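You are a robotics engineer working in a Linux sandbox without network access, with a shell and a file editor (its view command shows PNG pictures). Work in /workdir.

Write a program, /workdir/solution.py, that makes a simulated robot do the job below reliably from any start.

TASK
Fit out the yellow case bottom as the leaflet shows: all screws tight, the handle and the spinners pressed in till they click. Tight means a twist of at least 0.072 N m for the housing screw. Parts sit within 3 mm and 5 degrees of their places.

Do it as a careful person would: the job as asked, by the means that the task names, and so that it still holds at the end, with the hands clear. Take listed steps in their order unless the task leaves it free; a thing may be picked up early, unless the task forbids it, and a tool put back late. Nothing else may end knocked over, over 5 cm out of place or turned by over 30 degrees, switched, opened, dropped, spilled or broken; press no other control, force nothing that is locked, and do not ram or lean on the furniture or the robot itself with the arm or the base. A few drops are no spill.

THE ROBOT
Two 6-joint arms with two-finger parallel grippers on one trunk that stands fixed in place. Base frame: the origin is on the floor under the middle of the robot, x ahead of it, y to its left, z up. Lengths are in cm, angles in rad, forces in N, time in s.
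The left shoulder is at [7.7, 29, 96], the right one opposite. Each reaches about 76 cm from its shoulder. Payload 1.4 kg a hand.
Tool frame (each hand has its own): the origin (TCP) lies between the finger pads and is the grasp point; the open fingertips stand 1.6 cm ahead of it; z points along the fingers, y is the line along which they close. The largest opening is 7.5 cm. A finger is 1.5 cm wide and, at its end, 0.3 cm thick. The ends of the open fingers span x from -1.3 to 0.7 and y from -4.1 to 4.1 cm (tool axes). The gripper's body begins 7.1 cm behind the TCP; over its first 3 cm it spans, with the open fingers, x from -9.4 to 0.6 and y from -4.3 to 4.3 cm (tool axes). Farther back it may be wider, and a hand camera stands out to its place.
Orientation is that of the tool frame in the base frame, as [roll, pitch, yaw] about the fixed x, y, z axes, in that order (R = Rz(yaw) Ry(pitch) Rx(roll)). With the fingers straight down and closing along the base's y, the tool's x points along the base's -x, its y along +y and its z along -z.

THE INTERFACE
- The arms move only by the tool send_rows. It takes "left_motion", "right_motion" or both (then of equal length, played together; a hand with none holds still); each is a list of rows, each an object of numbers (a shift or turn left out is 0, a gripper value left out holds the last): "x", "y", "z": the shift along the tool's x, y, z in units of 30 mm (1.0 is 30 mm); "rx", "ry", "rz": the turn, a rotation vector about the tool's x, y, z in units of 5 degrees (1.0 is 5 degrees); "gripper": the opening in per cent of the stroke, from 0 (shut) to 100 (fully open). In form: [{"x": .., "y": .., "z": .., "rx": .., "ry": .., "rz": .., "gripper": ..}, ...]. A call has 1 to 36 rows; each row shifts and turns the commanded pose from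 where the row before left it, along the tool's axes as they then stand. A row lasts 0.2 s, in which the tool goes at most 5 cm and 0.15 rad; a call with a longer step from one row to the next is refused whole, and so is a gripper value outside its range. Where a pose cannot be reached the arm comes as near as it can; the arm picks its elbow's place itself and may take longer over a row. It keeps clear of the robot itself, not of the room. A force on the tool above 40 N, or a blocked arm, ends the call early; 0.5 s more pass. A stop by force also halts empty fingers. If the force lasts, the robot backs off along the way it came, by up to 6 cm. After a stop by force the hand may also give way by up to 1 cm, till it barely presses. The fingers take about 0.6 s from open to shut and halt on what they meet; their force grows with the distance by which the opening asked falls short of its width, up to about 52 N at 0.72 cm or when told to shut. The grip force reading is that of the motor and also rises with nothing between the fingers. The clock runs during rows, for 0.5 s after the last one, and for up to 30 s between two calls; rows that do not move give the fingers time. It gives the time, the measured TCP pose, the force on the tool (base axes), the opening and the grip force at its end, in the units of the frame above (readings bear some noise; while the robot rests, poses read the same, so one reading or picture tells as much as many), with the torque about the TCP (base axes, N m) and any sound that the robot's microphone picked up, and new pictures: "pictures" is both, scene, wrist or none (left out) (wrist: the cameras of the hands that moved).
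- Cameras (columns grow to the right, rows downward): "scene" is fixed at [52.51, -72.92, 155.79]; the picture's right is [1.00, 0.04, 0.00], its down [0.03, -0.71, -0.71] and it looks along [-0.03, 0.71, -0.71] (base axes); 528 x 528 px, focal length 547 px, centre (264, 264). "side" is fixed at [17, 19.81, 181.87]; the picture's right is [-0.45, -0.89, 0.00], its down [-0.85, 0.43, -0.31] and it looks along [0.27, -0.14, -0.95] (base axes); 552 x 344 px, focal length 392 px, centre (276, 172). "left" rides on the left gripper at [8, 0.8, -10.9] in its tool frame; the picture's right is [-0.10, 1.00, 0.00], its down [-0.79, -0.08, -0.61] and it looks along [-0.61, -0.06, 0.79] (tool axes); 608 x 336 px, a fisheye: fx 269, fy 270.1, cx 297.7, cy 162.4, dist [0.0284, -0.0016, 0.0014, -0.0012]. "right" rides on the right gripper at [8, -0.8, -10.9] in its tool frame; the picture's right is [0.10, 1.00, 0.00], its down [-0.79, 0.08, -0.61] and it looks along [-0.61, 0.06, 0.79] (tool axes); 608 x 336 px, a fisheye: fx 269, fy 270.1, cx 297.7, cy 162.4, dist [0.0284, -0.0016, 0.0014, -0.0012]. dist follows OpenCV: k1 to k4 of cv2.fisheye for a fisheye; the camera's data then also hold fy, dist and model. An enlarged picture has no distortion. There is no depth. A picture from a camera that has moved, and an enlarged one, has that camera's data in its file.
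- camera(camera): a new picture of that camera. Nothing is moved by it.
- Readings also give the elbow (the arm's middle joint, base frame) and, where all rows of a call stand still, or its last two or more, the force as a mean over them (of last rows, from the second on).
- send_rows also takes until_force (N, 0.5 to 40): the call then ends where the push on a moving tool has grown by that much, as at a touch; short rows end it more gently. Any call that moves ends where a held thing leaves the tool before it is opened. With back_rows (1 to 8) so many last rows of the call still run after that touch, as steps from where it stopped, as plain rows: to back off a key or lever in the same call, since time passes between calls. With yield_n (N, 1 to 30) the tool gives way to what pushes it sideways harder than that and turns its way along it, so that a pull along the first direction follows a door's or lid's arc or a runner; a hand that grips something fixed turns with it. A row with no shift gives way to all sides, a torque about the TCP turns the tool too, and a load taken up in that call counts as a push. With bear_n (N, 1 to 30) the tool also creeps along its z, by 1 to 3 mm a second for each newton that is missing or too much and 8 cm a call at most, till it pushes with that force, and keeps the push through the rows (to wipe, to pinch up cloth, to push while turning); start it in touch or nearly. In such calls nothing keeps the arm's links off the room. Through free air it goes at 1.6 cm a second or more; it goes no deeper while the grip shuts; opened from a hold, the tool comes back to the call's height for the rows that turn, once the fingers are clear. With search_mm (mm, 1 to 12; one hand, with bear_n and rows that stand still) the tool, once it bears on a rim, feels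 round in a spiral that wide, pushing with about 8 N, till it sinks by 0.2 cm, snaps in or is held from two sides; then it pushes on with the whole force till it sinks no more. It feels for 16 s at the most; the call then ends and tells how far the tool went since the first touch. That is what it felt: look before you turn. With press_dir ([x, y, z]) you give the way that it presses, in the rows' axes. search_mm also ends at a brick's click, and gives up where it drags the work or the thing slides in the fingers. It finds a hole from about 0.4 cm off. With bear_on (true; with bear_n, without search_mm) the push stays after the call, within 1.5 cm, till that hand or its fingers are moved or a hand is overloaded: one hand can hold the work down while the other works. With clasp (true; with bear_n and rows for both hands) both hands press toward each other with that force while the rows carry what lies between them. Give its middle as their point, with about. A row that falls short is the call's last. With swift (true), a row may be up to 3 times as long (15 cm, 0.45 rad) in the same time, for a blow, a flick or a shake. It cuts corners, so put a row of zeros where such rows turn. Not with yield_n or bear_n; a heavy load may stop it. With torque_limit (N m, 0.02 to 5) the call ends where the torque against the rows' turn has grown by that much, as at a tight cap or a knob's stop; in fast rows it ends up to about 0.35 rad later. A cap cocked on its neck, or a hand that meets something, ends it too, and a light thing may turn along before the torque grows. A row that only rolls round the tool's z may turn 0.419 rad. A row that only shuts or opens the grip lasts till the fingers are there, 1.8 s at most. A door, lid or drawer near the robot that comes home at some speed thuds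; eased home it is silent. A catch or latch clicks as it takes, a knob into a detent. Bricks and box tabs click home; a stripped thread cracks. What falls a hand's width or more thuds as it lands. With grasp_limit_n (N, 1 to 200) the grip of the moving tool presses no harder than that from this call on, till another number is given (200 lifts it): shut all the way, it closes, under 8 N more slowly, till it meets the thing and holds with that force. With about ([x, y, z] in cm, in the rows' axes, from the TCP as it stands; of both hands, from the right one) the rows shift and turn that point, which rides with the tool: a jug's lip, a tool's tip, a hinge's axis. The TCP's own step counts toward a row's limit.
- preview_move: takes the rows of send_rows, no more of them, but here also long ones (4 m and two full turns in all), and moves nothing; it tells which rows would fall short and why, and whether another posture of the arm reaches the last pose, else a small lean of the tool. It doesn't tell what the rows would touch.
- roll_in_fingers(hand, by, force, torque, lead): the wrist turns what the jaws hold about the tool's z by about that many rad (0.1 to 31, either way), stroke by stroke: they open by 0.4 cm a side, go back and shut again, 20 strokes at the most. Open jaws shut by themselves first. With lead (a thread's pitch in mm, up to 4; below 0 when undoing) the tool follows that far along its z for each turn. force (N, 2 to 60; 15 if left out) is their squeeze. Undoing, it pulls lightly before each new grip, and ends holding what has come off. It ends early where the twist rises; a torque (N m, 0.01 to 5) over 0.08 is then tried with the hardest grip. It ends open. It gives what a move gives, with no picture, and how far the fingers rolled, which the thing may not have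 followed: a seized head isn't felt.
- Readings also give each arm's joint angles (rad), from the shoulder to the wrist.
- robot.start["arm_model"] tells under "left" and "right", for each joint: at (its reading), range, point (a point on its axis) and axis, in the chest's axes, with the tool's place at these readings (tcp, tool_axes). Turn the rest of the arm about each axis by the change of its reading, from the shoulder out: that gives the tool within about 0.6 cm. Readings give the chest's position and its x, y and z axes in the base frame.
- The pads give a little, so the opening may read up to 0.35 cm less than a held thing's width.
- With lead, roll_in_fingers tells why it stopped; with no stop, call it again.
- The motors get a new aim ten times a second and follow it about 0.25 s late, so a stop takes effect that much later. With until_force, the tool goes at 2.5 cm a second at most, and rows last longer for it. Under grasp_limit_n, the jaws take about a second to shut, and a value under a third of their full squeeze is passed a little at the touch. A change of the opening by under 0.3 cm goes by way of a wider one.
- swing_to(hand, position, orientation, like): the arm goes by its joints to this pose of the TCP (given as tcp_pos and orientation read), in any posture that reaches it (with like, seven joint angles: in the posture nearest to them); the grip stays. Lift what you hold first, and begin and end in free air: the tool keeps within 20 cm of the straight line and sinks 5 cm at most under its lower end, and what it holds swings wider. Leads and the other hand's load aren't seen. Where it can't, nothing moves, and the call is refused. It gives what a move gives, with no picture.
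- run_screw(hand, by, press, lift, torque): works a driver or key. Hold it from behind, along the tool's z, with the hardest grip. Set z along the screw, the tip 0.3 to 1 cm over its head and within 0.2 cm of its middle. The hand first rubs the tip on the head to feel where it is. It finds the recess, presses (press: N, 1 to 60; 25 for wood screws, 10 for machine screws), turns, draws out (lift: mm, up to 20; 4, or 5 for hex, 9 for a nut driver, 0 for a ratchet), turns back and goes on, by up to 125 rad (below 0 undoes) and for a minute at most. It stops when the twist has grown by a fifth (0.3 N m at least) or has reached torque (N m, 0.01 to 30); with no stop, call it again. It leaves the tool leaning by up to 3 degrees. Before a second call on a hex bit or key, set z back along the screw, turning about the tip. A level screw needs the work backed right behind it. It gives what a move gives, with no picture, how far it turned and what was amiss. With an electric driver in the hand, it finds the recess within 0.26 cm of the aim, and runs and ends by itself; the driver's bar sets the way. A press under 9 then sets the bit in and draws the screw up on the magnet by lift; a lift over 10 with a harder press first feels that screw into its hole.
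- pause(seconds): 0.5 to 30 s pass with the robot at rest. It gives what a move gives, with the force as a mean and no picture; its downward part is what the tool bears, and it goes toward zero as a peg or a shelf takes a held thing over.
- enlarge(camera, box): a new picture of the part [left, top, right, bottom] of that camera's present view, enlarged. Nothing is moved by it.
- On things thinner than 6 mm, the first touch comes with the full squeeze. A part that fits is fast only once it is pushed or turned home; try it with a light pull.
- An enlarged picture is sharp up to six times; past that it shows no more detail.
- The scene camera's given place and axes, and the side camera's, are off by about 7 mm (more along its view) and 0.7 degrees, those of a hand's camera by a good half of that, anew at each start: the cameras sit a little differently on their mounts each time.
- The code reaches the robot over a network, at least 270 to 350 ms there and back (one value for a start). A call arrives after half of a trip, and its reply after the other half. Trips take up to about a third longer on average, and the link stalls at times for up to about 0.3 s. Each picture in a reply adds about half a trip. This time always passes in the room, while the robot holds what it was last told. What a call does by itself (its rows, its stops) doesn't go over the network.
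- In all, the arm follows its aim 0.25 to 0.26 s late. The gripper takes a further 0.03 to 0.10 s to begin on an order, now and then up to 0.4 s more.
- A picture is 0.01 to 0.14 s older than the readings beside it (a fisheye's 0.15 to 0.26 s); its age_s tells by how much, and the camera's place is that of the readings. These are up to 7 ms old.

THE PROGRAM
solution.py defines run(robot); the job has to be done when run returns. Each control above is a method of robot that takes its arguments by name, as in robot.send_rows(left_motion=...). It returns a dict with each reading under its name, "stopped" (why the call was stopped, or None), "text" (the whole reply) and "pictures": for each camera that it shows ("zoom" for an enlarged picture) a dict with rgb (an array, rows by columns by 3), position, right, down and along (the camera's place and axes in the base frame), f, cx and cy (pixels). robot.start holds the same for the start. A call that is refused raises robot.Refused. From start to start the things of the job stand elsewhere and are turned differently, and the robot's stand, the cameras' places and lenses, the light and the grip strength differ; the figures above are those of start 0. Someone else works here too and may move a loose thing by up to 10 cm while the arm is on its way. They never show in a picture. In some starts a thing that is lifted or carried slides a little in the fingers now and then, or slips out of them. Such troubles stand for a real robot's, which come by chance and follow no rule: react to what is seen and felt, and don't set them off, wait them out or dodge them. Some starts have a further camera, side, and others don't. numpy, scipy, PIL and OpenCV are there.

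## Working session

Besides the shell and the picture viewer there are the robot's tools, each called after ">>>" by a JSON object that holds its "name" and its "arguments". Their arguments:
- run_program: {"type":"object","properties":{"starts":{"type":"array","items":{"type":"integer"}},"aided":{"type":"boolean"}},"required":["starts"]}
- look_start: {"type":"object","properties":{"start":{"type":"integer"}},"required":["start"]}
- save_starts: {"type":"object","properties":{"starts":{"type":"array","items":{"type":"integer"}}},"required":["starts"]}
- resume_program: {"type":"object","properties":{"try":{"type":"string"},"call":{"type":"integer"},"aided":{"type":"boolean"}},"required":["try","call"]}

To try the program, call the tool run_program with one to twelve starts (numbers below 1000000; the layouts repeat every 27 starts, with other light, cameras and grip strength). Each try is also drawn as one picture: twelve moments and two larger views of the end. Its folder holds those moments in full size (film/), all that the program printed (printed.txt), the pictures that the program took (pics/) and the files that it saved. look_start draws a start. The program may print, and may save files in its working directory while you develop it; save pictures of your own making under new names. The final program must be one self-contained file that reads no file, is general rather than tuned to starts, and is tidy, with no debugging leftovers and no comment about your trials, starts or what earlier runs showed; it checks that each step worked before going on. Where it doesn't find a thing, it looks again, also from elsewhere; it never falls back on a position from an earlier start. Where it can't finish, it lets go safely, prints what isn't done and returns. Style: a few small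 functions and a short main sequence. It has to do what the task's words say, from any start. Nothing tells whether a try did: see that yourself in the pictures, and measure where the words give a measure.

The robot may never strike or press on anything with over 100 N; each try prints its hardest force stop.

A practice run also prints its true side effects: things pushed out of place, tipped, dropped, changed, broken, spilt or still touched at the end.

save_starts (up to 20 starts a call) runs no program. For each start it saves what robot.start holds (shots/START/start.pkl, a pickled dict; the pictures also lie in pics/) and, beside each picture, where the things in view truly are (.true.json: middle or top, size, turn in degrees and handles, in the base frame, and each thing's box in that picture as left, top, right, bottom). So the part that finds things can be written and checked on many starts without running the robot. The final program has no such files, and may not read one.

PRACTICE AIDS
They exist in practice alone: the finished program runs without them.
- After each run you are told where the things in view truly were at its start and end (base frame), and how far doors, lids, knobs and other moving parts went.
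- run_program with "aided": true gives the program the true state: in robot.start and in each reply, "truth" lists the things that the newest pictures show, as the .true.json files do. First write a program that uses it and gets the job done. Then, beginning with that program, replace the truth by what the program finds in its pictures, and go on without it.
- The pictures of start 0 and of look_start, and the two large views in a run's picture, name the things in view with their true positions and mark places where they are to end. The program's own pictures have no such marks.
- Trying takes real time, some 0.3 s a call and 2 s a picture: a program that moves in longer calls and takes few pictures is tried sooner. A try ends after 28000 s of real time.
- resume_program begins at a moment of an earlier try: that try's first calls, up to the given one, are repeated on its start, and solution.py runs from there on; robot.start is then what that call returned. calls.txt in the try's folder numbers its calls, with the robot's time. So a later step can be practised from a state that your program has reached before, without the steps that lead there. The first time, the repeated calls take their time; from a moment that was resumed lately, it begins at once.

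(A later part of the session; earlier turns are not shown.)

```bash
cd /workdir; cat src/h_screw.py src/i_job.py; cat xh.py e20.py e21.py
```

```text
# ---------------------------------------------------------------- turning a screw home

PINCH = Hold((0, 0, 0.3), 0.2, 0, 0.9)
HARD_TURNS = 2.5  # with the hard pinch, from a head that is nearly down till well after the pads slip on it


def longest_stroke(bench, screw):
    """The arm, the tool pose at heading 0 and the headings that give the longest stroke round a screw."""
    headings, hole, strokes = np.arange(150, -151, -5) * DEG, apply(screw.base.T, (HOLE_X, 0, FLANGE)), []
    poses = np.array([flat(*hole, heading) @ PINCH.tool(tilt) for tilt in TILTS for heading in headings])
    tight = bench.clearance(placed(raised(poses, 0.3), hand_points(PINCH.opening)[0]), [screw]) < 0.25
    for arm in bench.arms:
        costs = np.where(tight, np.inf, strain(bench, arm, poses, 0.5, PINCH.opening, [screw])).reshape(len(TILTS), -1)
        for tilt, row in zip(TILTS, costs):
            for first, end in np.flatnonzero(np.diff(np.r_[0, row < np.inf, 0])).reshape(-1, 2):
                strokes.append((np.log(min(end - first, 25)) - row[first:end].mean(), arm, PINCH.tool(tilt), headings[first:end][:25]))
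    if not strokes:
        raise Trouble("a screw is out of reach")
    return max(strokes, key=lambda stroke: stroke[0])[1:]


def turn_screw(arm, axis, angle, force, hard):
    """Pinch the head and turn it clockwise, pushing with a force; tells whether the pads stayed on it."""
    start, steps = arm.pose, 1 + int(angle / (0.08 if hard else 0.12))
    axis = axis - start[:3, 1] * ((axis - start[:3, 3]) @ start[:3, 1])
    poses = np.array([flat(*axis, -a) @ flat(*-axis) @ start for a in np.linspace(0, angle, steps + 1)])
    try:
        arm.play([arm.aim, *arm.leading(poses, force, axis)], 0, grasp_limit_n=38 if hard else 20)
    except Trouble:
        return False
    log('    turn t%.0f' % CLOCK[0], gap(poses[-1], arm.pose) * DD, 'lag', ((arm.aims(poses[-1])[0] - arm.q) * 1000).round(), 'F', arm.force, 'w', arm.width, 'q2 %.2f' % arm.q[2], arm.reply[arm.side + '_grip_force'])  #L
    return arm.width > 0.6


def tighten(bench, screw):
    """Run a screw down by strokes of the fingers, and go on with a hard pinch till they slip or the case turns along."""
    housing, (arm, tool, headings) = screw.base, longest_stroke(bench, screw)
    home, bias, on_head, rise, unseen, hard = housing.T, np.zeros(3), False, screw.local[2, 3] - FLANGE, 0.0, 0.0
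    log('tighten', arm.side, 'tilt', np.arccos(-tool[2, 2]) / DEG, headings[[0, -1]] / DEG)  #L

    def hole():
        return apply(housing.T, (HOLE_X, 0, FLANGE))

    def at(heading, height):
        return flat(*hole() + (height + max(0, rise - 0.4)) * UP, heading) @ tool

    def look():
        arm.anchor(arm.aim)
        sight(bench, arm, screw, hole(), on_head)
        screw.local = flat(HOLE_X, 0, (inv(housing.T) @ screw.T)[2, 3])
        log('  screw gap %.2f' % (screw.local[2, 3] - FLANGE), 'hole in tool', apply(inv(arm.pose), hole()), 'creep', (gap(home, housing.T) * DD)[[0, 1, 2, 5]])  #L
        return screw.local[2, 3] - FLANGE
    for stroke in range(int(14 * 2 * np.pi / min(1, headings[0] - headings[-1]))):
        if not on_head:
            bench.travel(arm, at(headings[0], 2.5), 1.4)
        if not on_head or unseen > (2 if hard else 3):
            rise, unseen = look(), 0.0
        if hard > HARD_TURNS * 2 * np.pi or hard and gap(home, housing.T)[5] < -5 * DEG:
            arm.lift(2.5)
            return
        if not on_head:
            peck(arm, at(headings[0], 0), 0.1, 0.2)
        firm = hard > 0 or rise < 0.02
        angle = min(headings[0] - headings[-1], 1.05 if firm else np.inf)
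        homing = np.clip(1.5 * gap(housing.T, home)[:3], -1.5, 1.5) * (1, 1, 0)
        on_head = turn_screw(arm, hole(), angle, homing - (8 if firm else 5) * UP, firm)
        log('  stroke', stroke, 'rise %.2f' % rise, 'twist %.2f' % (hard / 6.28), on_head)  #L
        if on_head:
            unseen, hard = unseen + angle, hard + angle * firm
            poses = [at(heading, 0.3) for heading in np.linspace(headings[0] - angle, headings[0], 2 + int(angle / 0.12))]
            poses = flat(*bias) @ np.array(poses + [at(headings[0], 0), at(headings[0], -0.2)])
            arm.play([arm.aim, *arm.leading(np.array([arm.pose, *poses]))], 1.4)
            miss = gap(arm.pose, at(headings[0], 0))[:3]
            bias, on_head = np.clip(bias + 0.4 * miss * (1, 1, 0), -0.4, 0.4), np.linalg.norm(miss) < 0.45
            log('    back t%.0f' % CLOCK[0], 'miss', miss, 'bias', bias, 'F', arm.force, 'q2 %.2f' % arm.q[2])  #L
        if not on_head:
            arm.set_fingers(1.4)
            arm.lift(1.5)
    raise Trouble("a screw doesn't get tight")


# ---------------------------------------------------------------- the job

PRESS = {"housing": 6, "screw": 6, "handle": 19, "bush": 3, "spinner": 19}
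FINGERTIPS = Hold((0, 0, 0), 0, 0, 0)


def stands(bench, name):
    """Free places where a part can be set down on its way, to be taken anew or by the other arm."""
    case, turns = bench.named("case")[0], np.arange(0, 360, 30) * DEG
    if name == "screw":
        return [Spot(housing, flat(HOLE_X, 0, 1.14), FLANGE) for housing in bench.named("housing") if not bench.riders(housing)]
    if name == "spinner":
        return [Spot(bush, flat(z=0.7, yaw=yaw), 1.5) for bush in bench.named("bush") for yaw in turns
                if not any(spinner.fitted for spinner in bench.riders(bush))]
    if name == "bush":
        return [Spot(case, flat(x, -6, DECK + 1.2)) for x in (-3, 3)]
    return [Spot(case, flat(0, -5.5, DECK, yaw)) for yaw in (turns if name == "housing" else [0])]


def push_home(arm, bush, tilt):
    """Push a bush the last bit into its housing with the fingertips."""
    bush.local = flat(BORE_X, 0, BLOCK)
    T, bush.T = bush.T @ flat(z=0.1) @ FINGERTIPS.tool(tilt), bush.base.T @ bush.local
    arm.set_fingers(1.6)
    peck(arm, T, 0.2, 0.6)
    press(arm, T, bush.T[:3, 3], 11)
    arm.lift(2)


def draw_nearer(bench, arm, housing):
    """Hook the shut fingertips into the bore of a housing that lies far out, and drag it toward the arm."""
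    def hooks():
        return np.array([flat(*apply(housing.T, (BORE_X, 0, BLOCK)), heading) @ FINGERTIPS.tool(tilt) for tilt in TILTS])
    outward = (housing.T[:3, 3] - arm.chain.points[0]) * (1, 1, 0)
    heading, way = np.arctan2(outward[1], outward[0]), 61 * unit(outward) - outward
    costs = strain(bench, arm, raised(hooks(), -0.6), 2, 0.1, [housing])
    if costs.min() == np.inf:
        raise Trouble("a housing lies out of reach")
    bench.travel(arm, raised(hooks()[costs.argmin()], 3), 0.1)
    sight(bench, arm, housing, housing.T[:3, 3])
    peck(arm, hooks()[costs.argmin()], 0.2, 0.9)
    log('draw nearer', housing.T[:3, 3], TILTS[costs.argmin()] / DEG, gap(hooks()[costs.argmin()], arm.pose) * DD, 'q2', arm.q[2])  #L
    snap(bench, arm, housing.T[:3, 3], 7, f'hook{bench.robot.n}')  #L
    poses = np.array([flat(*way * share) @ arm.pose for share in np.linspace(0, 1, 17)])
    arm.play(arm.leading(poses, -2 * UP))
    log('   drawn', gap(poses[-1], arm.pose) * DD, arm.force)  #L
    arm.lift(3)
    bench.put(housing, flat(*way) @ housing.T)
    find_again(bench, housing)


def hop(bench, name, goal):
    """Take a part one grasp nearer to the goal; gives the part once it is there."""
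    parts = [part for part in bench.named(name) if not part.fitted]
    distance, part, arm = min(((np.linalg.norm(part.T[:2, 3] - arm.chain.points[0][:2]), part, arm) for part in parts for arm in bench.arms),
                              key=lambda option: option[0])
    if name == "housing" and distance > 65:
        return draw_nearer(bench, arm, part)
    part, arm, hold, tilt, spot, turn = plan(bench, parts, goal, stands(bench, name))
    checkpoint(bench, f'{name}{bench.robot.n}')  #L
    pick(bench, arm, part, hold, tilt)
    seat = enter(bench, arm, spot, turn)
    if spot is goal:
        press(arm, seat, spot.T[:3, 3], PRESS[name])
        log('  SEATED', name, 'over seat %.2f' % (arm.pose[2, 3] - seat[2, 3]), 'clicks', arm.clicks)  #L
    elif spot.depth:
        arm.lower(seat[2, 3] + 0.25)
        log('  STAGED', name, 'over seat %.2f' % (arm.pose[2, 3] - seat[2, 3]), 'clicks', arm.clicks)  #L
    release(arm, spot, turn, hold)
    snap(bench, arm, spot.T[:3, 3], 7, f'put{bench.robot.n}_{name}'); truth_of(bench, part)  #L
    if spot is goal:
        if name == "bush":
            push_home(arm, part, tilt)
        part.fitted = True
        return part


def find_again(bench, thing):
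    """Look round for a thing that has been moved or has fallen."""
    last, case = thing.T[:3, 3], bench.named("case")[0]
    arm = bench.left if last[1] > 0 else bench.right
    shape = joined([(other.shape, inv(thing.T) @ other.T) for other in [thing] + bench.riders(thing)])
    for offset in ((0, 0), (-8, 8), (8, 8), (-8, -8), (8, -8)):
        middle = np.r_[last[:2] + offset, bench.table]
        bench.travel(arm, bench.viewpoint(arm, middle, 32), None if arm.held else WIDE)
        view = bench.look(arm)
        snap(bench, arm, middle, 16, f'lost{bench.robot.n}')  #L
        for base, height in ((None, 0), (case, DECK))[:1 if thing is case else 2]:
            for T in spot(bench, view, shape, middle, 16, 1, [thing] + bench.riders(thing) + [case] * bool(base), flat(z=bench.table + height)):
                bench.put(thing, T)
                bench.put(thing, raised(bench.upright(thing), height))
                thing.base, thing.local = base, inv(case.T) @ thing.T
                return
    raise Trouble(f"the {thing.name} is not to be found")


def install(bench, name, goal):
    for _ in range(8):
        try:
            part = hop(bench, name, goal)
            if part:
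                return part
        except Trouble as trouble:
            log('TROUBLE', trouble); checkpoint(bench, f'trouble{bench.robot.n}')  #L
            lost = trouble.thing if isinstance(trouble, Astray) else None
            for arm in bench.arms:
                if arm.held and arm.width < 0.4:
                    arm.held.T = arm.pose @ arm.grip
                    lost, arm.held = arm.held, None
                elif arm.held:
                    raise
            if lost:
                find_again(bench, lost)
    raise Trouble(f"a {name} could not be fitted")


def fit_out(bench):
    case = find_case(bench)
    calibrate(bench, case)
    survey(bench)
    housings = [install(bench, "housing", Spot(case, POCKETS[k], 0.4)) for k in (2, 3, 0, 1)]
    for housing in housings:
        screw = install(bench, "screw", Spot(housing, flat(HOLE_X, 0, 1.14), FLANGE))
        checkpoint(bench, f'tighten{bench.robot.n}')  #L
        tighten(bench, screw)
    install(bench, "handle", Spot(case, flat(z=DECK), 0.9))
    bushes = [install(bench, "bush", Spot(housing, flat(BORE_X, 0, BLOCK + 0.3), 0.9)) for housing in housings]
    for bush in bushes:
        install(bench, "spinner", Spot(bush, flat(z=0.4), 1.8))
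    for arm in bench.arms:
        bench.park(arm)


import pickle, time, os
np.set_printoptions(precision=2, suppress=True, linewidth=220)
def log(*a):
    with open('log.txt','a') as f: print(*a,file=f)
NFIT=[0]; CLOCK=[0]
_best_fit=best_fit
def best_fit(views,shape,prior,spread,enough=0.8,tries=6):
    t=time.time(); r=_best_fit(views,shape,prior,spread,enough,tries); NFIT[0]+=1
    name=[k for k,v in globals().items() if v is shape]; d=gap(prior,r[0]); d[3:]/=DEG
    log('   fit%03d'%NFIT[0],name[0] if name else 'x','t=%.0f m=%.2f'%(CLOCK[0],r[1]),'d',d,'sd',np.sqrt(np.diag(r[2]))[:3],'%.1fs'%(time.time()-t))
    cv2.imwrite('fit%03d.jpg'%NFIT[0],draw(views[0],[(shape,r[0])],1 if views[0].dist is None else 1.5,True))
    v=views[0]; nm=lambda sh:[k for k,x in SHAPES.items() if x is sh][0] if any(x is sh for x in SHAPES.values()) else (sh.solids,sh.spacing)
    if shape is not None: pickle.dump(dict(pic={**v.raw,'rgb':cv2.imencode('.jpg',v.raw['rgb'],[1,97])[1]},cam=v.camera,others=[(nm(a),T) for a,T in v.others],shape=nm(shape),prior=prior,spread=spread,res=r,enough=enough),open('fit%03d.pkl'%NFIT[0],'wb'))
    return r
_vinit=View.__init__
def vinit(self,picture,*a):
    _vinit(self,picture,*a); self.raw=picture
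View.__init__=vinit
_read=Arm.read
def read(self,reply):
    _read(self,reply); CLOCK[0]=reply.get('t',0)
    if reply.get('stopped'): log('   STOPPED',reply['t'],reply['stopped'])
    extra=[l for l in reply['text'].split('\n') if not l.startswith(('left','right','chest','t:'))] if reply.get('t',0)>0 else []
    if any(extra) and not reply.get('stopped'): log('   TEXT',reply['t'],extra)
Arm.read=read
_picture=Arm.picture
def picture(self,*a):
    P=self.pose; p,c=_picture(self,*a); d=np.linalg.norm(gap(P,self.pose)[:3])
    if d>0.1: log('   MOVED since reading %.2f'%d,p.get('age_s'))
    return p,c
Arm.picture=picture
class Counted:
    def __init__(s,robot,n=0): s.r,s.n=robot,n; s.start=robot.start; s.Refused=robot.Refused
    def __getattr__(s,name):
        def call(*a,**k):
            s.n+=1; return getattr(s.r,name)(*a,**k)
        return call
SHAPES={k:v for k,v in globals().items() if isinstance(v,Shape)}; SHAPES.update(F0=FINGERS[0],F1=FINGERS[1])
def checkpoint(bench,tag,**extra):
    th=bench.things; ix=lambda t:None if t is None else th.index(t)
    d=dict(table=bench.table,things=[(t.name,[k for k,v in SHAPES.items() if v is t.shape][0],t.T,ix(t.base),{k:v for k,v in t.__dict__.items() if k not in('name','shape','T','base')}) for t in th],
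           arms=[({k:v for k,v in a.__dict__.items() if k not in('robot','held','reply','chain','fisheye')},ix(a.held)) for a in bench.arms],n=bench.robot.n,extra=extra,nfit=NFIT[0],
           start={k:(v if k!='pictures' else {c:{**p,'rgb':np.zeros((1,1,3),np.uint8),'shape':p['rgb'].shape} for c,p in v.items()}) for k,v in START[0].items() if k not in('text','truth')})
    pickle.dump(d,open(f'ck_{tag}.pkl','wb')); log('CHECKPOINT',tag,'call',bench.robot.n,'t',CLOCK[0])
START=[None]
def begin(robot):
    if 'CK' not in globals():
        START[0]=robot.start; return Bench(Counted(robot))
    import base64,zlib; d=pickle.loads(zlib.decompress(base64.b64decode(CK))); r=Counted(robot,d['n']); START[0]=r.start=d['start']
    for p in r.start['pictures'].values(): p['rgb']=np.zeros(p['shape'],np.uint8)
    r.start['text']=''; b=Bench(r); b.table=d['table']; NFIT[0]=d['nfit']
    for name,sh,T,base,rest in d['things']: b.add(name,SHAPES[sh],T).__dict__.update(rest)
    for t,row in zip(b.things,d['things']): t.base=None if row[3] is None else b.things[row[3]]
    for a,(dd,h) in zip(b.arms,d['arms']): a.__dict__.update(dd); a.held=None if h is None else b.things[h]
    return b
def tell_truth(bench,names):
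    r=bench.robot.camera(camera='scene')
    for o in r.get('truth',[]):
        if any(n in o['name'] for n in names): log('   TRUTH',o['name'],o['centre'],o['yaw'],o['tilt'],o['foot_top_z'])
def snap(bench,arm,pt,r,name):
    p,c=arm.picture(pt,r); cv2.imwrite(name+'.jpg',(255*(p['rgb'][::-1,::-1,::-1]/255.)**0.65).astype(np.uint8)); pickle.dump((p,c,arm.pose,arm.width),open(name+'.pkl','wb'))
DD=np.array([1,1,1,57.3,57.3,57.3])
def truth_of(bench,part,wide=False):
    r=bench.robot.camera(camera='scene')
    for o in r.get('truth',[]):
        d=np.linalg.norm(np.array(o['centre'][:2])-part.T[:2,3])
        if 'case' in o['name'] or (o['name'].endswith(part.name) and (wide or d<5)): log('   TRUTH',o['name'],o['centre'],o['yaw'],o['tilt'],o['foot_top_z'])
import traceback
_find=find_again
def find_again(bench,thing):
    log('FIND',thing.name,thing.T[:3,3]); truth_of(bench,thing,True)
    try: _find(bench,thing); log('FOUND',thing.T[:3,3],yaw_of(thing.T)/DEG)
    except Trouble as e:
        log('NOT FOUND',e); truth_of(bench,thing,True)
        if thing.name not in PRESS: raise
        bench.things.remove(thing)
def attempt(bench,name,goal):
    if not [p for p in bench.named(name) if not p.fitted]: return None
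    try: return install(bench,name,goal)
    except Exception as e:
        log('GAVE UP',name,traceback.format_exc()[-400:])
        if any(a.held for a in bench.arms): raise
def run(robot):
    bench=begin(robot)
    try:
        if not bench.things:
            case=find_case(bench); calibrate(bench,case); survey(bench); checkpoint(bench,'survey')
        case=bench.named('case')[0]
        on=lambda base,name:([t for t in bench.named(name) if t.base is base and t.fitted]+[None])[0]
        H=[([h for h in bench.named('housing') if h.fitted and np.allclose(h.local[:3,3],POCKETS[k][:3,3])]+[None])[0] or attempt(bench,'housing',Spot(case,POCKETS[k],.4)) for k in (2,3,0,1)]; H=[h for h in H if h]
        for h in H:
            s=on(h,'screw') or attempt(bench,'screw',Spot(h,flat(HOLE_X,0,1.14),FLANGE))
            if s and not getattr(s,'tight',0):
                checkpoint(bench,f'tighten{bench.robot.n}')
                try: tighten(bench,s)
                except Trouble as e: log('GAVE UP tighten',e)
                s.tight=1; truth_of(bench,s)
        on(case,'handle') or attempt(bench,'handle',Spot(case,flat(z=DECK),.9))
        B=[on(h,'bush') or attempt(bench,'bush',Spot(h,flat(BORE_X,0,BLOCK+.3),.9)) for h in H]
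        for b in B:
            if b and not on(b,'spinner'): attempt(bench,'spinner',Spot(b,flat(z=.4),1.8))
        for arm in bench.arms: bench.park(arm)
        log('DONE')
    except Exception:
        log('CRASH',traceback.format_exc()); checkpoint(bench,'crash')
import traceback
MODE={(55.2,2.3):3,(54.7,2.1):3,(54.6,-0.3):0,(54.4,2.6):0}
def truths(bench): 
    return [bench.robot.camera(camera=c).get('truth',[]) for c in ('scene',)]
def drops(bench,rng):
    case=bench.named('case')[0]
    for i,name in enumerate(['screw','bush','spinner','housing','screw','bush','spinner','handle']):
        try:
            opts=[]
            for part in bench.named(name)[:3]:
                for (arm,hold,k),(c,T) in reaches(bench,name,part.T,3,[part]).items(): opts.append((c+abs(k-11)*0.1+rng.random()*0.3,part,arm,hold,k,T))
            _,part,arm,hold,k,T=min(opts,key=lambda o:o[0]); part.local=part.local@inv(part.T)@T if part.base else None; part.T=T
            origin=part.T.copy(); log('DROP',i,name)
            pick(bench,arm,part,hold,TILTS[k])
            if i>=4 or rng.random()<0.3:
                to=apply(case.T,(rng.uniform(-12,12),rng.uniform(-7,0),0)); s=rng.uniform(0.2,1)
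                T=nudged(arm.pose,np.r_[(to-part.T[:3,3])[:2]*s,5.5*min(1,2*s),0,0,0])
                if arm.chain.inverse(T,elbow=.6)[1][0]<.1: bench.travel(arm,T)
            part.T=arm.pose@arm.grip; arm.held=None; arm.play([arm.aim]*5,hold.opening+1)
        except Trouble as e:
            log('TROUBLE',e)
            if not arm.held: continue
            part.T=arm.pose@arm.grip; arm.held=None; arm.play([arm.aim]*5,hold.opening+1)
        try:
            at=np.r_[part.T[:2,3],bench.table+1]; bench.things.remove(part); arm.lift(3); pics=[]
            for dist,turn,rad in ((27,0,None),(20,0.6,9)):
                bench.travel(arm,bench.viewpoint(arm,at,dist,turn),WIDE)
                for r in ([None,11] if rad is None else [rad]):
                    p,c=arm.picture(at,r) if r else arm.picture()
                    pics.append((p,c,arm.pose,arm.width))
            tr=bench.robot.camera(camera=arm.side).get('truth',[])+truths(bench)[0]
            checkpoint(bench,f'drop{i}',name=name,at=part.T,origin=origin,pics=pics,truth=tr,side=arm.side)
        except Trouble as e: log('TROUBLE',e)
def screws(bench,k):
    case=bench.named('case')[0]
    h=install(bench,'housing',Spot(case,POCKETS[k],.4)); s=install(bench,'screw',Spot(h,flat(HOLE_X,0,1.14),FLANGE))
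    checkpoint(bench,f'tighten{bench.robot.n}')
    global turn_screw
    _turn=turn_screw; n=[0]
    def turn(arm,axis,angle,force,hard):
        n[0]+=1
        if n[0]==3:
            try:
                T=arm.pose; arm.glide(raised(T,0.45)); arm.set_fingers(0,10); T=arm.pose; log('SLIDE start',T[2,3]-axis[2],arm.width,arm.reply[arm.side+'_grip_force'])
                for F in (4,8,11,14,17,20):
                    arm.play([arm.aims(T,(0,0,-F),axis)[0]]*4); log('SLIDE',F,'dz %.2f'%(arm.pose[2,3]-T[2,3]),arm.force,arm.width,arm.reply[arm.side+'_grip_force'])
                arm.play([arm.aims(arm.pose)[0]]*3)
            except Trouble as e: log('SLIDE',e)
            return False
        if hard and n[0]%4==0: truth_of(bench,s)
        return _turn(arm,axis,angle,force,hard)
    turn_screw=turn
    tighten(bench,s); truth_of(bench,s)
def run(robot):
    bench=begin(robot); log(os.getcwd())
    c=[o for o in robot.start.get('truth',[dict(name='case',centre=[55.2,2.3] if os.environ.get('SC') else [1,1])]) if 'case' in o['name']][0]['centre']; key=(c[0],c[1]); log(key)
    try:
        case=find_case(bench); calibrate(bench,case); survey(bench); checkpoint(bench,'survey')
        for h in bench.named('housing'):
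            if np.linalg.norm(h.T[:2,3]-bench.left.chain.points[0][:2])>67 and key not in MODE:
                for o in bench.named('housing'): log('   housing',o.T[:2,3])
                try: draw_nearer(bench,bench.left,h); log('FOUND',h.T[:3,3],yaw_of(h.T)/DEG)
                except Trouble as e: log('TROUBLE',e)
                truth_of(bench,h,True)
        if key in MODE: screws(bench,MODE[key])
        else: drops(bench,np.random.default_rng(int(abs(c[0]*100+c[1]*1000))))
        log('DONE')
    except Exception:
        log('CRASH',traceback.format_exc())
```

```bash
cd /workdir; cat t42.py t43.py; cat fake.py; cat mk.sh xdraw.py off.py
```

```text
exec(open('/workdir/off.py').read())
RESTS = {"housing": [(0, 0, 0), (90, 0, 0), (-90, 0, 0), (0, 90, 0), (180, 0, 0)], "handle": [(0, 0, 0), (90, 0, 0)],
         "screw": [(0, 0, 0), (0, 78, 0)], "bush": [(0, 0, 0), (0, 67, 0), (180, 0, 0)],
         "spinner": [(0, 61, 0), (0, -98, 0), (90, 0, 0), (-90, 0, 0)]}
def samples(names):
  for s in (1,2,3,5,7,8,10):
    for i in range(8):
        f=f'runs/035_start{s}/ck_drop{i}.pkl'
        try: d=pickle.load(open(f,'rb'))['extra']
        except Exception: continue
        if d['name'] in names: yield f'{s}/{i}',load_ck(f),d
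def mkview(pic):
    v=View(pic[0],pic[1]); v.gripper=gripper(pic[2],pic[3]); return v
def whole(bench, root):
    return joined([(other.shape, inv(root.T) @ other.T) for other in [root] + bench.riders(root)]) if "rack" in root.name else None
def refresh(bench, view, without):
    for root in bench.things:
        view.others = view.gripper
        if root.base is None and root is not without and view.share_shown(root.shape, root.T) > 0.15:
            T, match, _ = bench.measure(view, root, root.T, loose(0.5, 1.5, 0.3, 0.4), 0.6, whole(bench, root))
            if match > 0.45: bench.put(root, T)
def strange(view, step=3):
    columns, rows = (np.arange(0, size, step) for size in view.size)
    pixels = np.dstack(np.meshgrid(columns, rows)).astype(float)
    _, tones, _, which = view.cast(view.others, pixels.reshape(-1, 2))
    allowed = ((LOOKS[tones] > 0.25) | np.isin(which, (0, 1, 2))[:, None]).reshape(len(rows), -1, 4).astype(np.float32)
    return 1 - np.sum(view.tones[::step, ::step] * cv2.dilate(allowed, np.ones((3, 3))), axis=2)
if __name__=='__main__':
  ims=[]
  for tag,b,d in samples(sys.argv[1:]):
    v=mkview(d['pics'][1]); t=time.time(); refresh(b,v,None); v.others=v.gripper+[(x.shape,x.T) for x in b.things]
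    m=strange(v); ims.append(cv2.putText(cv2.cvtColor((np.clip(m,0,1)[::-1,::-1]*255).astype(np.uint8),8),tag,(3,15),0,.5,(0,0,255),2))
  tile(ims,9,'pics/m.png')
__name__='x'; exec(open('/workdir/t42.py').read())
def oddness(view):
    """How strongly each pixel shows another tone than the known things would have there or close by."""
    pixels = np.dstack(np.meshgrid(*(np.arange(1.0, size, 3) for size in view.size)))
    _, tones, _, which = view.cast(view.others, pixels.reshape(-1, 2))
    due = ((LOOKS[tones] > 0.25) | np.isin(which, (0, 1, 2))[:, None]).reshape(len(pixels), -1, 4).astype(np.float32)
    due = cv2.resize(cv2.dilate(due, np.ones((3, 3))), view.size.tolist())
    return np.where(due.min(axis=2) > 0.99, 0.0, 1 - np.sum(view.tones * due, axis=2)).astype(np.float32)
def rests(part):
    for turn in RESTS[part.name]:
        T = pose(turn=np.array(turn) * DEG)
        points = apply(T, part.shape.points)
        yield pose(-(points.min(axis=0) + points.max(axis=0)) / 2) @ T, np.ptp(points[:, 2]) / 2
def blobs(view, odd, middle, size, count):
    width = 0.35 * size * view.focal[0] / np.linalg.norm(middle - view.eye)
    (yy, xy), (_, xx) = (np.gradient(slope) for slope in np.gradient(cv2.GaussianBlur(odd.astype(float), (0, 0), width)))
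    pixels, found = np.dstack(np.indices(odd.shape)[::-1]), []
    score = (-(xx + yy) / 2 - np.hypot((xx - yy) / 2, xy)) * width ** 2
    score /= 1 + np.sum((pixels - view.project(middle)) ** 2, axis=2) / (0.6 * len(odd)) ** 2
    while len(found) < count and score.max() > 0.02:
        found.append(pixels.reshape(-1, 2)[score.argmax()].astype(float))
        score[np.linalg.norm(pixels - found[-1], axis=2) < 2.3 * width] = 0
    return found
def slots(bench,part):
    _,_,_,_,S=STOCK.get(part.name+' rack',[0]*4+[[]])
    for rack in bench.named(part.name+' rack'):
        for s in S:
            if all(np.linalg.norm((rack.T@s)[:2,3]-o.T[:2,3])>1 for o in bench.named(part.name) if o is not part): yield rack.T@s
def overlap(view, odd, shape, T, reach=0.0):
    """How well the silhouette of a shape fills an odd patch, and the pose, shifted across the view, where it does so best."""
    pixels = view.project(apply(T, shape.points))
    margin = int(0.15 * np.ptp(pixels, axis=0).max()) + 3
    shift, corner = int(reach * margin), pixels.min(axis=0).astype(int) - margin
    inside = np.zeros(np.ptp(pixels, axis=0).astype(int)[::-1] + 2 * margin, np.float32)
    for points, _ in shape.solids:
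        cv2.fillConvexPoly(inside, cv2.convexHull(((view.project(apply(T, points)) - corner) * 16).astype(np.int32)), 1, shift=4)
    ring = cv2.dilate(inside, np.ones((2 * margin - 1,) * 2)) - inside
    size = np.array(inside.shape[::-1])
    patch = cv2.warpAffine(odd, np.c_[np.eye(2), shift - corner], (size + 2 * shift).tolist())
    scores = cv2.matchTemplate(patch, inside, cv2.TM_CCORR) / (inside.sum() + cv2.matchTemplate(patch, ring, cv2.TM_CCORR))
    best = np.array(np.unravel_index(scores.argmax(), scores.shape))[::-1] - shift
    middle = pixels.mean(axis=0)
    rays = view.rays(np.array([middle, middle + best]))
    ends = rays / rays[:, 2:] * (T[2, 3] - view.eye[2])
    return scores.max(), flat(*ends[1] - ends[0]) @ T
def guesses(bench, view, part):
    view.others = view.gripper + [(x.shape, x.T) for x in bench.things if x is not part]
    odd = view.odd = oddness(view); out=[]
    yaws = np.arange(0, 360, 15) * DEG
    size = np.cbrt(np.prod(part.shape.high - part.shape.low))
    for pixel in blobs(view, odd, np.r_[part.T[:2,3],bench.table+2], size, 4):
        line = view.eye + view.rays(pixel[None]) * np.arange(10, 70, 0.05)[:, None]
        room = bench.clearance(line[:, None], [part])
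        for k,(T, height) in enumerate(rests(part)):
            c=[(*overlap(view,odd,part.shape,flat(*line[np.argmax(room < height)], yaw) @ T,2),k) for yaw in yaws[:1 if LIKE_TURNS[part.name] > 2 and abs(T[2, 2]) > 0.99 else 24 // (1 + (part.name == 'handle'))]]
            out+=[g for i,g in enumerate(c) if g[0]>=max(c[i-1][0],c[(i+1)%len(c)][0])]
    out.sort(key=lambda g:-g[0]); out=[g[1:] for g in out[:16]]
    for T in slots(bench,part):
        out += [(T @ flat(yaw=yaw),-1) for yaw in yaws[:24 if LIKE_TURNS[part.name] == 1 else 1:2]]
    res=[]
    for T,k in out:
        F,m,_=best_fit([view],part.shape,T,loose(0.1+0.1*size,10,0.1+0.07*size,3+2*size),0.5,1)
        res.append((m,overlap(view,odd,part.shape,F)[0],F,k))
    return res
V=0
ims=[]
for tag,b,d in samples(sys.argv[1:]):
    part=b.add(d['name'],SHAPES[d['name'].upper()],d['at'])
    v=mkview(d['pics'][1]); t=time.time(); refresh(b,v,part); res=sorted(guesses(b,v,part),key=lambda r:-(r[0]+r[1])); t1=time.time()-t
    top=[]
    for r in res:
        if all(np.linalg.norm(gap(r[2],o[2])[:3])>0.4 or r[2][:3,2]@o[2][:3,2]<0.95 for o in top): top.append(r)
    v2=mkview(d['pics'][2]); refresh(b,v2,part); v2.others=v2.gripper+[(x.shape,x.T) for x in b.things if x is not part]; fin=[]; odd2=oddness(v2)
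    for r in top[:5]:
        F,m,_=fit([v2],part.shape,r[2],loose(0.3,5,0.3,4)); c=overlap(v2,odd2,part.shape,F)[0]; fin.append((m+r[0]+r[1]+c,m,F,r,c))
    fin.sort(key=lambda f:-f[0])
    print(tag,' | '.join('k%d %.2f %.2f/%.2f %.2f t%.0f z%.2f'%(f[3][3],f[3][0],f[3][1],f[1],f[4],np.arccos(f[2][2,2])/DEG,f[2][2,3]-b.table) for f in fin[:2]),flush=True)
    F=fin[0][3][2]; c=v.project(apply(F,(part.shape.low+part.shape.high)/2)); h=40 if d['name']=='screw' else 60 if d['name']=='bush' else 150; c=np.clip(c,h,608-h)
    ims.append(cv2.putText(cv2.resize(draw(v,[(part.shape,F)],3 if h<100 else 1,True,(c[0]-h,c[1]-h,c[0]+h,c[1]+h)),(200,200)),tag,(3,15),0,.5,(0,0,255),2))
tile(ims,7,'pics/m_%s.png'%sys.argv[1])
# kinematic stand-in for the robot, to catch slips in the code before a run
import pickle,sys
exec(open('/workdir/solution.py').read())
class Fake:
    class Refused(Exception): pass
    def __init__(s,n):
        s.start=pickle.load(open(f'/workdir/shots/{n}/start.pkl','rb')); s.r=dict(s.start); s.ch={h:Chain(s.start,h) for h in('left','right')}
        s.T={h:frame(Rotation.from_euler('xyz',s.r[h+'_orientation']).as_matrix(),s.r[h+'_tcp_pos']) for h in s.ch}
    def out(s,h):
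        q,e=s.ch[h].inverse(s.T[h]); j=np.zeros(7); j[s.ch[h].moving]=q[0]
        if e[0]>0.1: print('short',e)
        s.r.update({h+'_tcp_pos':s.T[h][:3,3].tolist(),h+'_orientation':Rotation.from_matrix(s.T[h][:3,:3]).as_euler('xyz').tolist(),h+'_joint angles':j.tolist(),'text':''}); return dict(s.r)
    def swing_to(s,hand,position,orientation,like): s.T[hand]=frame(Rotation.from_euler('xyz',orientation).as_matrix(),position); print('swing',hand,np.array(position)); return s.out(hand)
    def send_rows(s,**k):
        h='left' if 'left_motion' in k else 'right'; zs=[]
        for r in k[h+'_motion']:
            assert np.linalg.norm([r['x'],r['y'],r['z']])*3<5 and np.linalg.norm([r['rx'],r['ry'],r['rz']])*5*DEG<.15
            s.T[h]=s.T[h]@pose(3*np.array([r['x'],r['y'],r['z']]),5*DEG*np.array([r['rx'],r['ry'],r['rz']])); zs.append(s.T[h][2,3])
            if 'gripper' in r: s.r[h+'_width']=r['gripper']*.075 or WIDTH[0]
        if 0: print('rows',h,len(zs),s.T[h][:3,3],'z %.1f..%.1f'%(min(zs),max(zs)),'tilt %.0f'%(np.arccos(-s.T[h][2,2])/DEG))
        return s.out(h)
    def camera(s,camera):
        if camera=='scene': return {}
        p=dict(s.start['pictures'][camera]); T0=frame(Rotation.from_euler('xyz',s.start[camera+'_orientation']).as_matrix(),s.start[camera+'_tcp_pos']); C=s.T[camera]@inv(T0)@camera_pose(p)
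        p.update(position=C[:3,3],right=C[:3,0],down=C[:3,1],along=C[:3,2]); return {'pictures':{camera:p}}
    def enlarge(s,camera,box): return {'pictures':{'zoom':s.camera(camera)['pictures'][camera]}}
_bf=best_fit
def best_fit(views,shape,prior,spread,enough=0.7,tries=5):
    return prior,0.9,loose(.02,.05)**2
WIDTH=[1]
_pick=pick
def pick(b,a,p,hold,t): WIDTH[0]=hold.width-.1; _pick(b,a,p,hold,t)
_ts=turn_screw
def turn_screw(*a): WIDTH[0]=.8; return _ts(*a)
_sight=sight
def sight(b,a,t,*r,**k):
    v=_sight(b,a,t,*r,**k)
    if t.name=='screw' and t.fitted: t.T=raised(t.T,-.35)
    return v
def snap(*a): pass
def truth_of(*a): pass
def spot(b,v,shape,middle,*a): return [flat(*middle)]
import sys as _s; _a=_s.argv; _s.argv=["x"]; _n=__name__; __name__="x"; _t=open("/workdir/t19.py").read(); exec(_t[_t.index("def true_bench"):_t.index("def free")]); _d=open("/workdir/dev.py").read(); exec("import glob,json\n"+_d[_d.index("def truth"):]); _s.argv=_a
def survey(b): b.things+=true_bench(int(sys.argv[1]))[0].things[1:]
os.chdir('/tmp'); run(Fake(int(sys.argv[1])))
#!/bin/bash
# ./mk.sh eN.py [checkpoint.pkl]
cd /workdir; cat src/*.py xdraw.py xh.py $1 > solution.py
if [ -n "$2" ]; then python3 -c "
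import base64,zlib,pickle,sys
b=open('$2','rb').read(); print('resume at call',pickle.loads(b)['n'],file=sys.stderr); print('CK=%r'%base64.b64encode(zlib.compress(b)))" >> solution.py; fi
python3 -m py_compile solution.py


def draw(view,items,scale=2,flip=False,crop=None):
    im=cv2.resize(np.clip(view.rgb*1.3,0,255).astype(np.uint8)[...,::-1],None,fx=scale,fy=scale,interpolation=cv2.INTER_CUBIC).copy()
    for (shape,T),col in zip(items,[(0,0,255),(0,255,0),(255,0,255),(255,255,0)]*15):
        try: o=Outline(view,shape,T,5000)
        except Exception: continue
        for u in view.project(apply(T,o.points)):
            c=np.round((u+0.5)*scale-0.5).astype(int); im[c[1]:c[1]+2,c[0]:c[0]+2]=col
    if crop: im=im[int(crop[1]*scale):int(crop[3]*scale),int(crop[0]*scale):int(crop[2]*scale)]
    return im[::-1,::-1].copy() if flip else im
def tile(ims,cols,out):
    h=max(i.shape[0] for i in ims); w=max(i.shape[1] for i in ims)
    M=np.zeros(((len(ims)+cols-1)//cols*h,cols*w,3),np.uint8)
    for k,i in enumerate(ims): M[k//cols*h:k//cols*h+i.shape[0],k%cols*w:k%cols*w+i.shape[1]]=i
    cv2.imwrite(out,M)
# offline replay helpers
exec(open('/workdir/dev.py').read())
def log(*a): print(*a)
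SHAPES={k:v for k,v in globals().items() if isinstance(v,Shape)}
SHAPES.update(F0=FINGERS[0],F1=FINGERS[1])
def shape_of(x): return SHAPES[x] if isinstance(x,str) else Shape(*x)
def load_fit(path):
    d=pickle.load(open(path,'rb')); p=d['pic']; p['rgb']=cv2.imdecode(p['rgb'],1); d['view']=View(p,d['cam'],[(shape_of(a),T) for a,T in d['others']]); d['name']=d['shape'] if isinstance(d['shape'],str) else 'x'; d['shape']=shape_of(d['shape']); return d
class R0: pass
def load_ck(path):
    d=pickle.load(open(path,'rb')); r=R0(); r.start=d['start']
    for p in r.start['pictures'].values(): p['rgb']=np.zeros(p['shape'],np.uint8)
    r.start['text']=''; b=Bench(r); b.table=d['table']
    for name,sh,T,base,rest in d['things']: b.add(name,SHAPES[sh],T).__dict__.update(rest)
    for t,row in zip(b.things,d['things']): t.base=None if row[3] is None else b.things[row[3]]
    for a,(dd,h) in zip(b.arms,d['arms']): a.__dict__.update(dd); a.held=None if h is None else b.things[h]
    return b
DD=np.array([1,1,1,57.3,57.3,57.3])
```

```bash
cd /workdir; cat dev.py; ls runs | tail -30
```

```text
import pickle,json,glob,sys,time
exec(''.join(open(f).read() for f in sorted(glob.glob('/workdir/src/*.py'))))
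np.set_printoptions(precision=3,suppress=True,linewidth=200)
def loadpic(path):
    p=json.load(open(path[:-4]+'.json')); p['rgb']=cv2.imread(path)[...,::-1].copy(); return p
def campose(p):
    T=np.eye(4); T[:3,:3]=Rotation.from_matrix(np.array([p['right'],p['down'],p['along']]).T).as_matrix(); T[:3,3]=p['position']; return T
exec(open('/workdir/xdraw.py').read())
def truth(s):
    th={}
    for f in glob.glob(f'/workdir/shots/{s}/pics/*.true.json'):
        for o in json.load(open(f))['things']: th[(o['name'],tuple(o['centre']))]=o
    return list(th.values())
021_start13
022_start13
023_start13
024_start13
025_start13
026_start13
027_start13
028_start13
029_start13
030_start13
031_start13
032_start13
033_start0
033_start13
033_start2
033_start4
033_start7
033_start9
034_start2
035_start1
035_start10
035_start12
035_start14
035_start15
035_start16
035_start2
035_start3
035_start5
035_start7
035_start8
```

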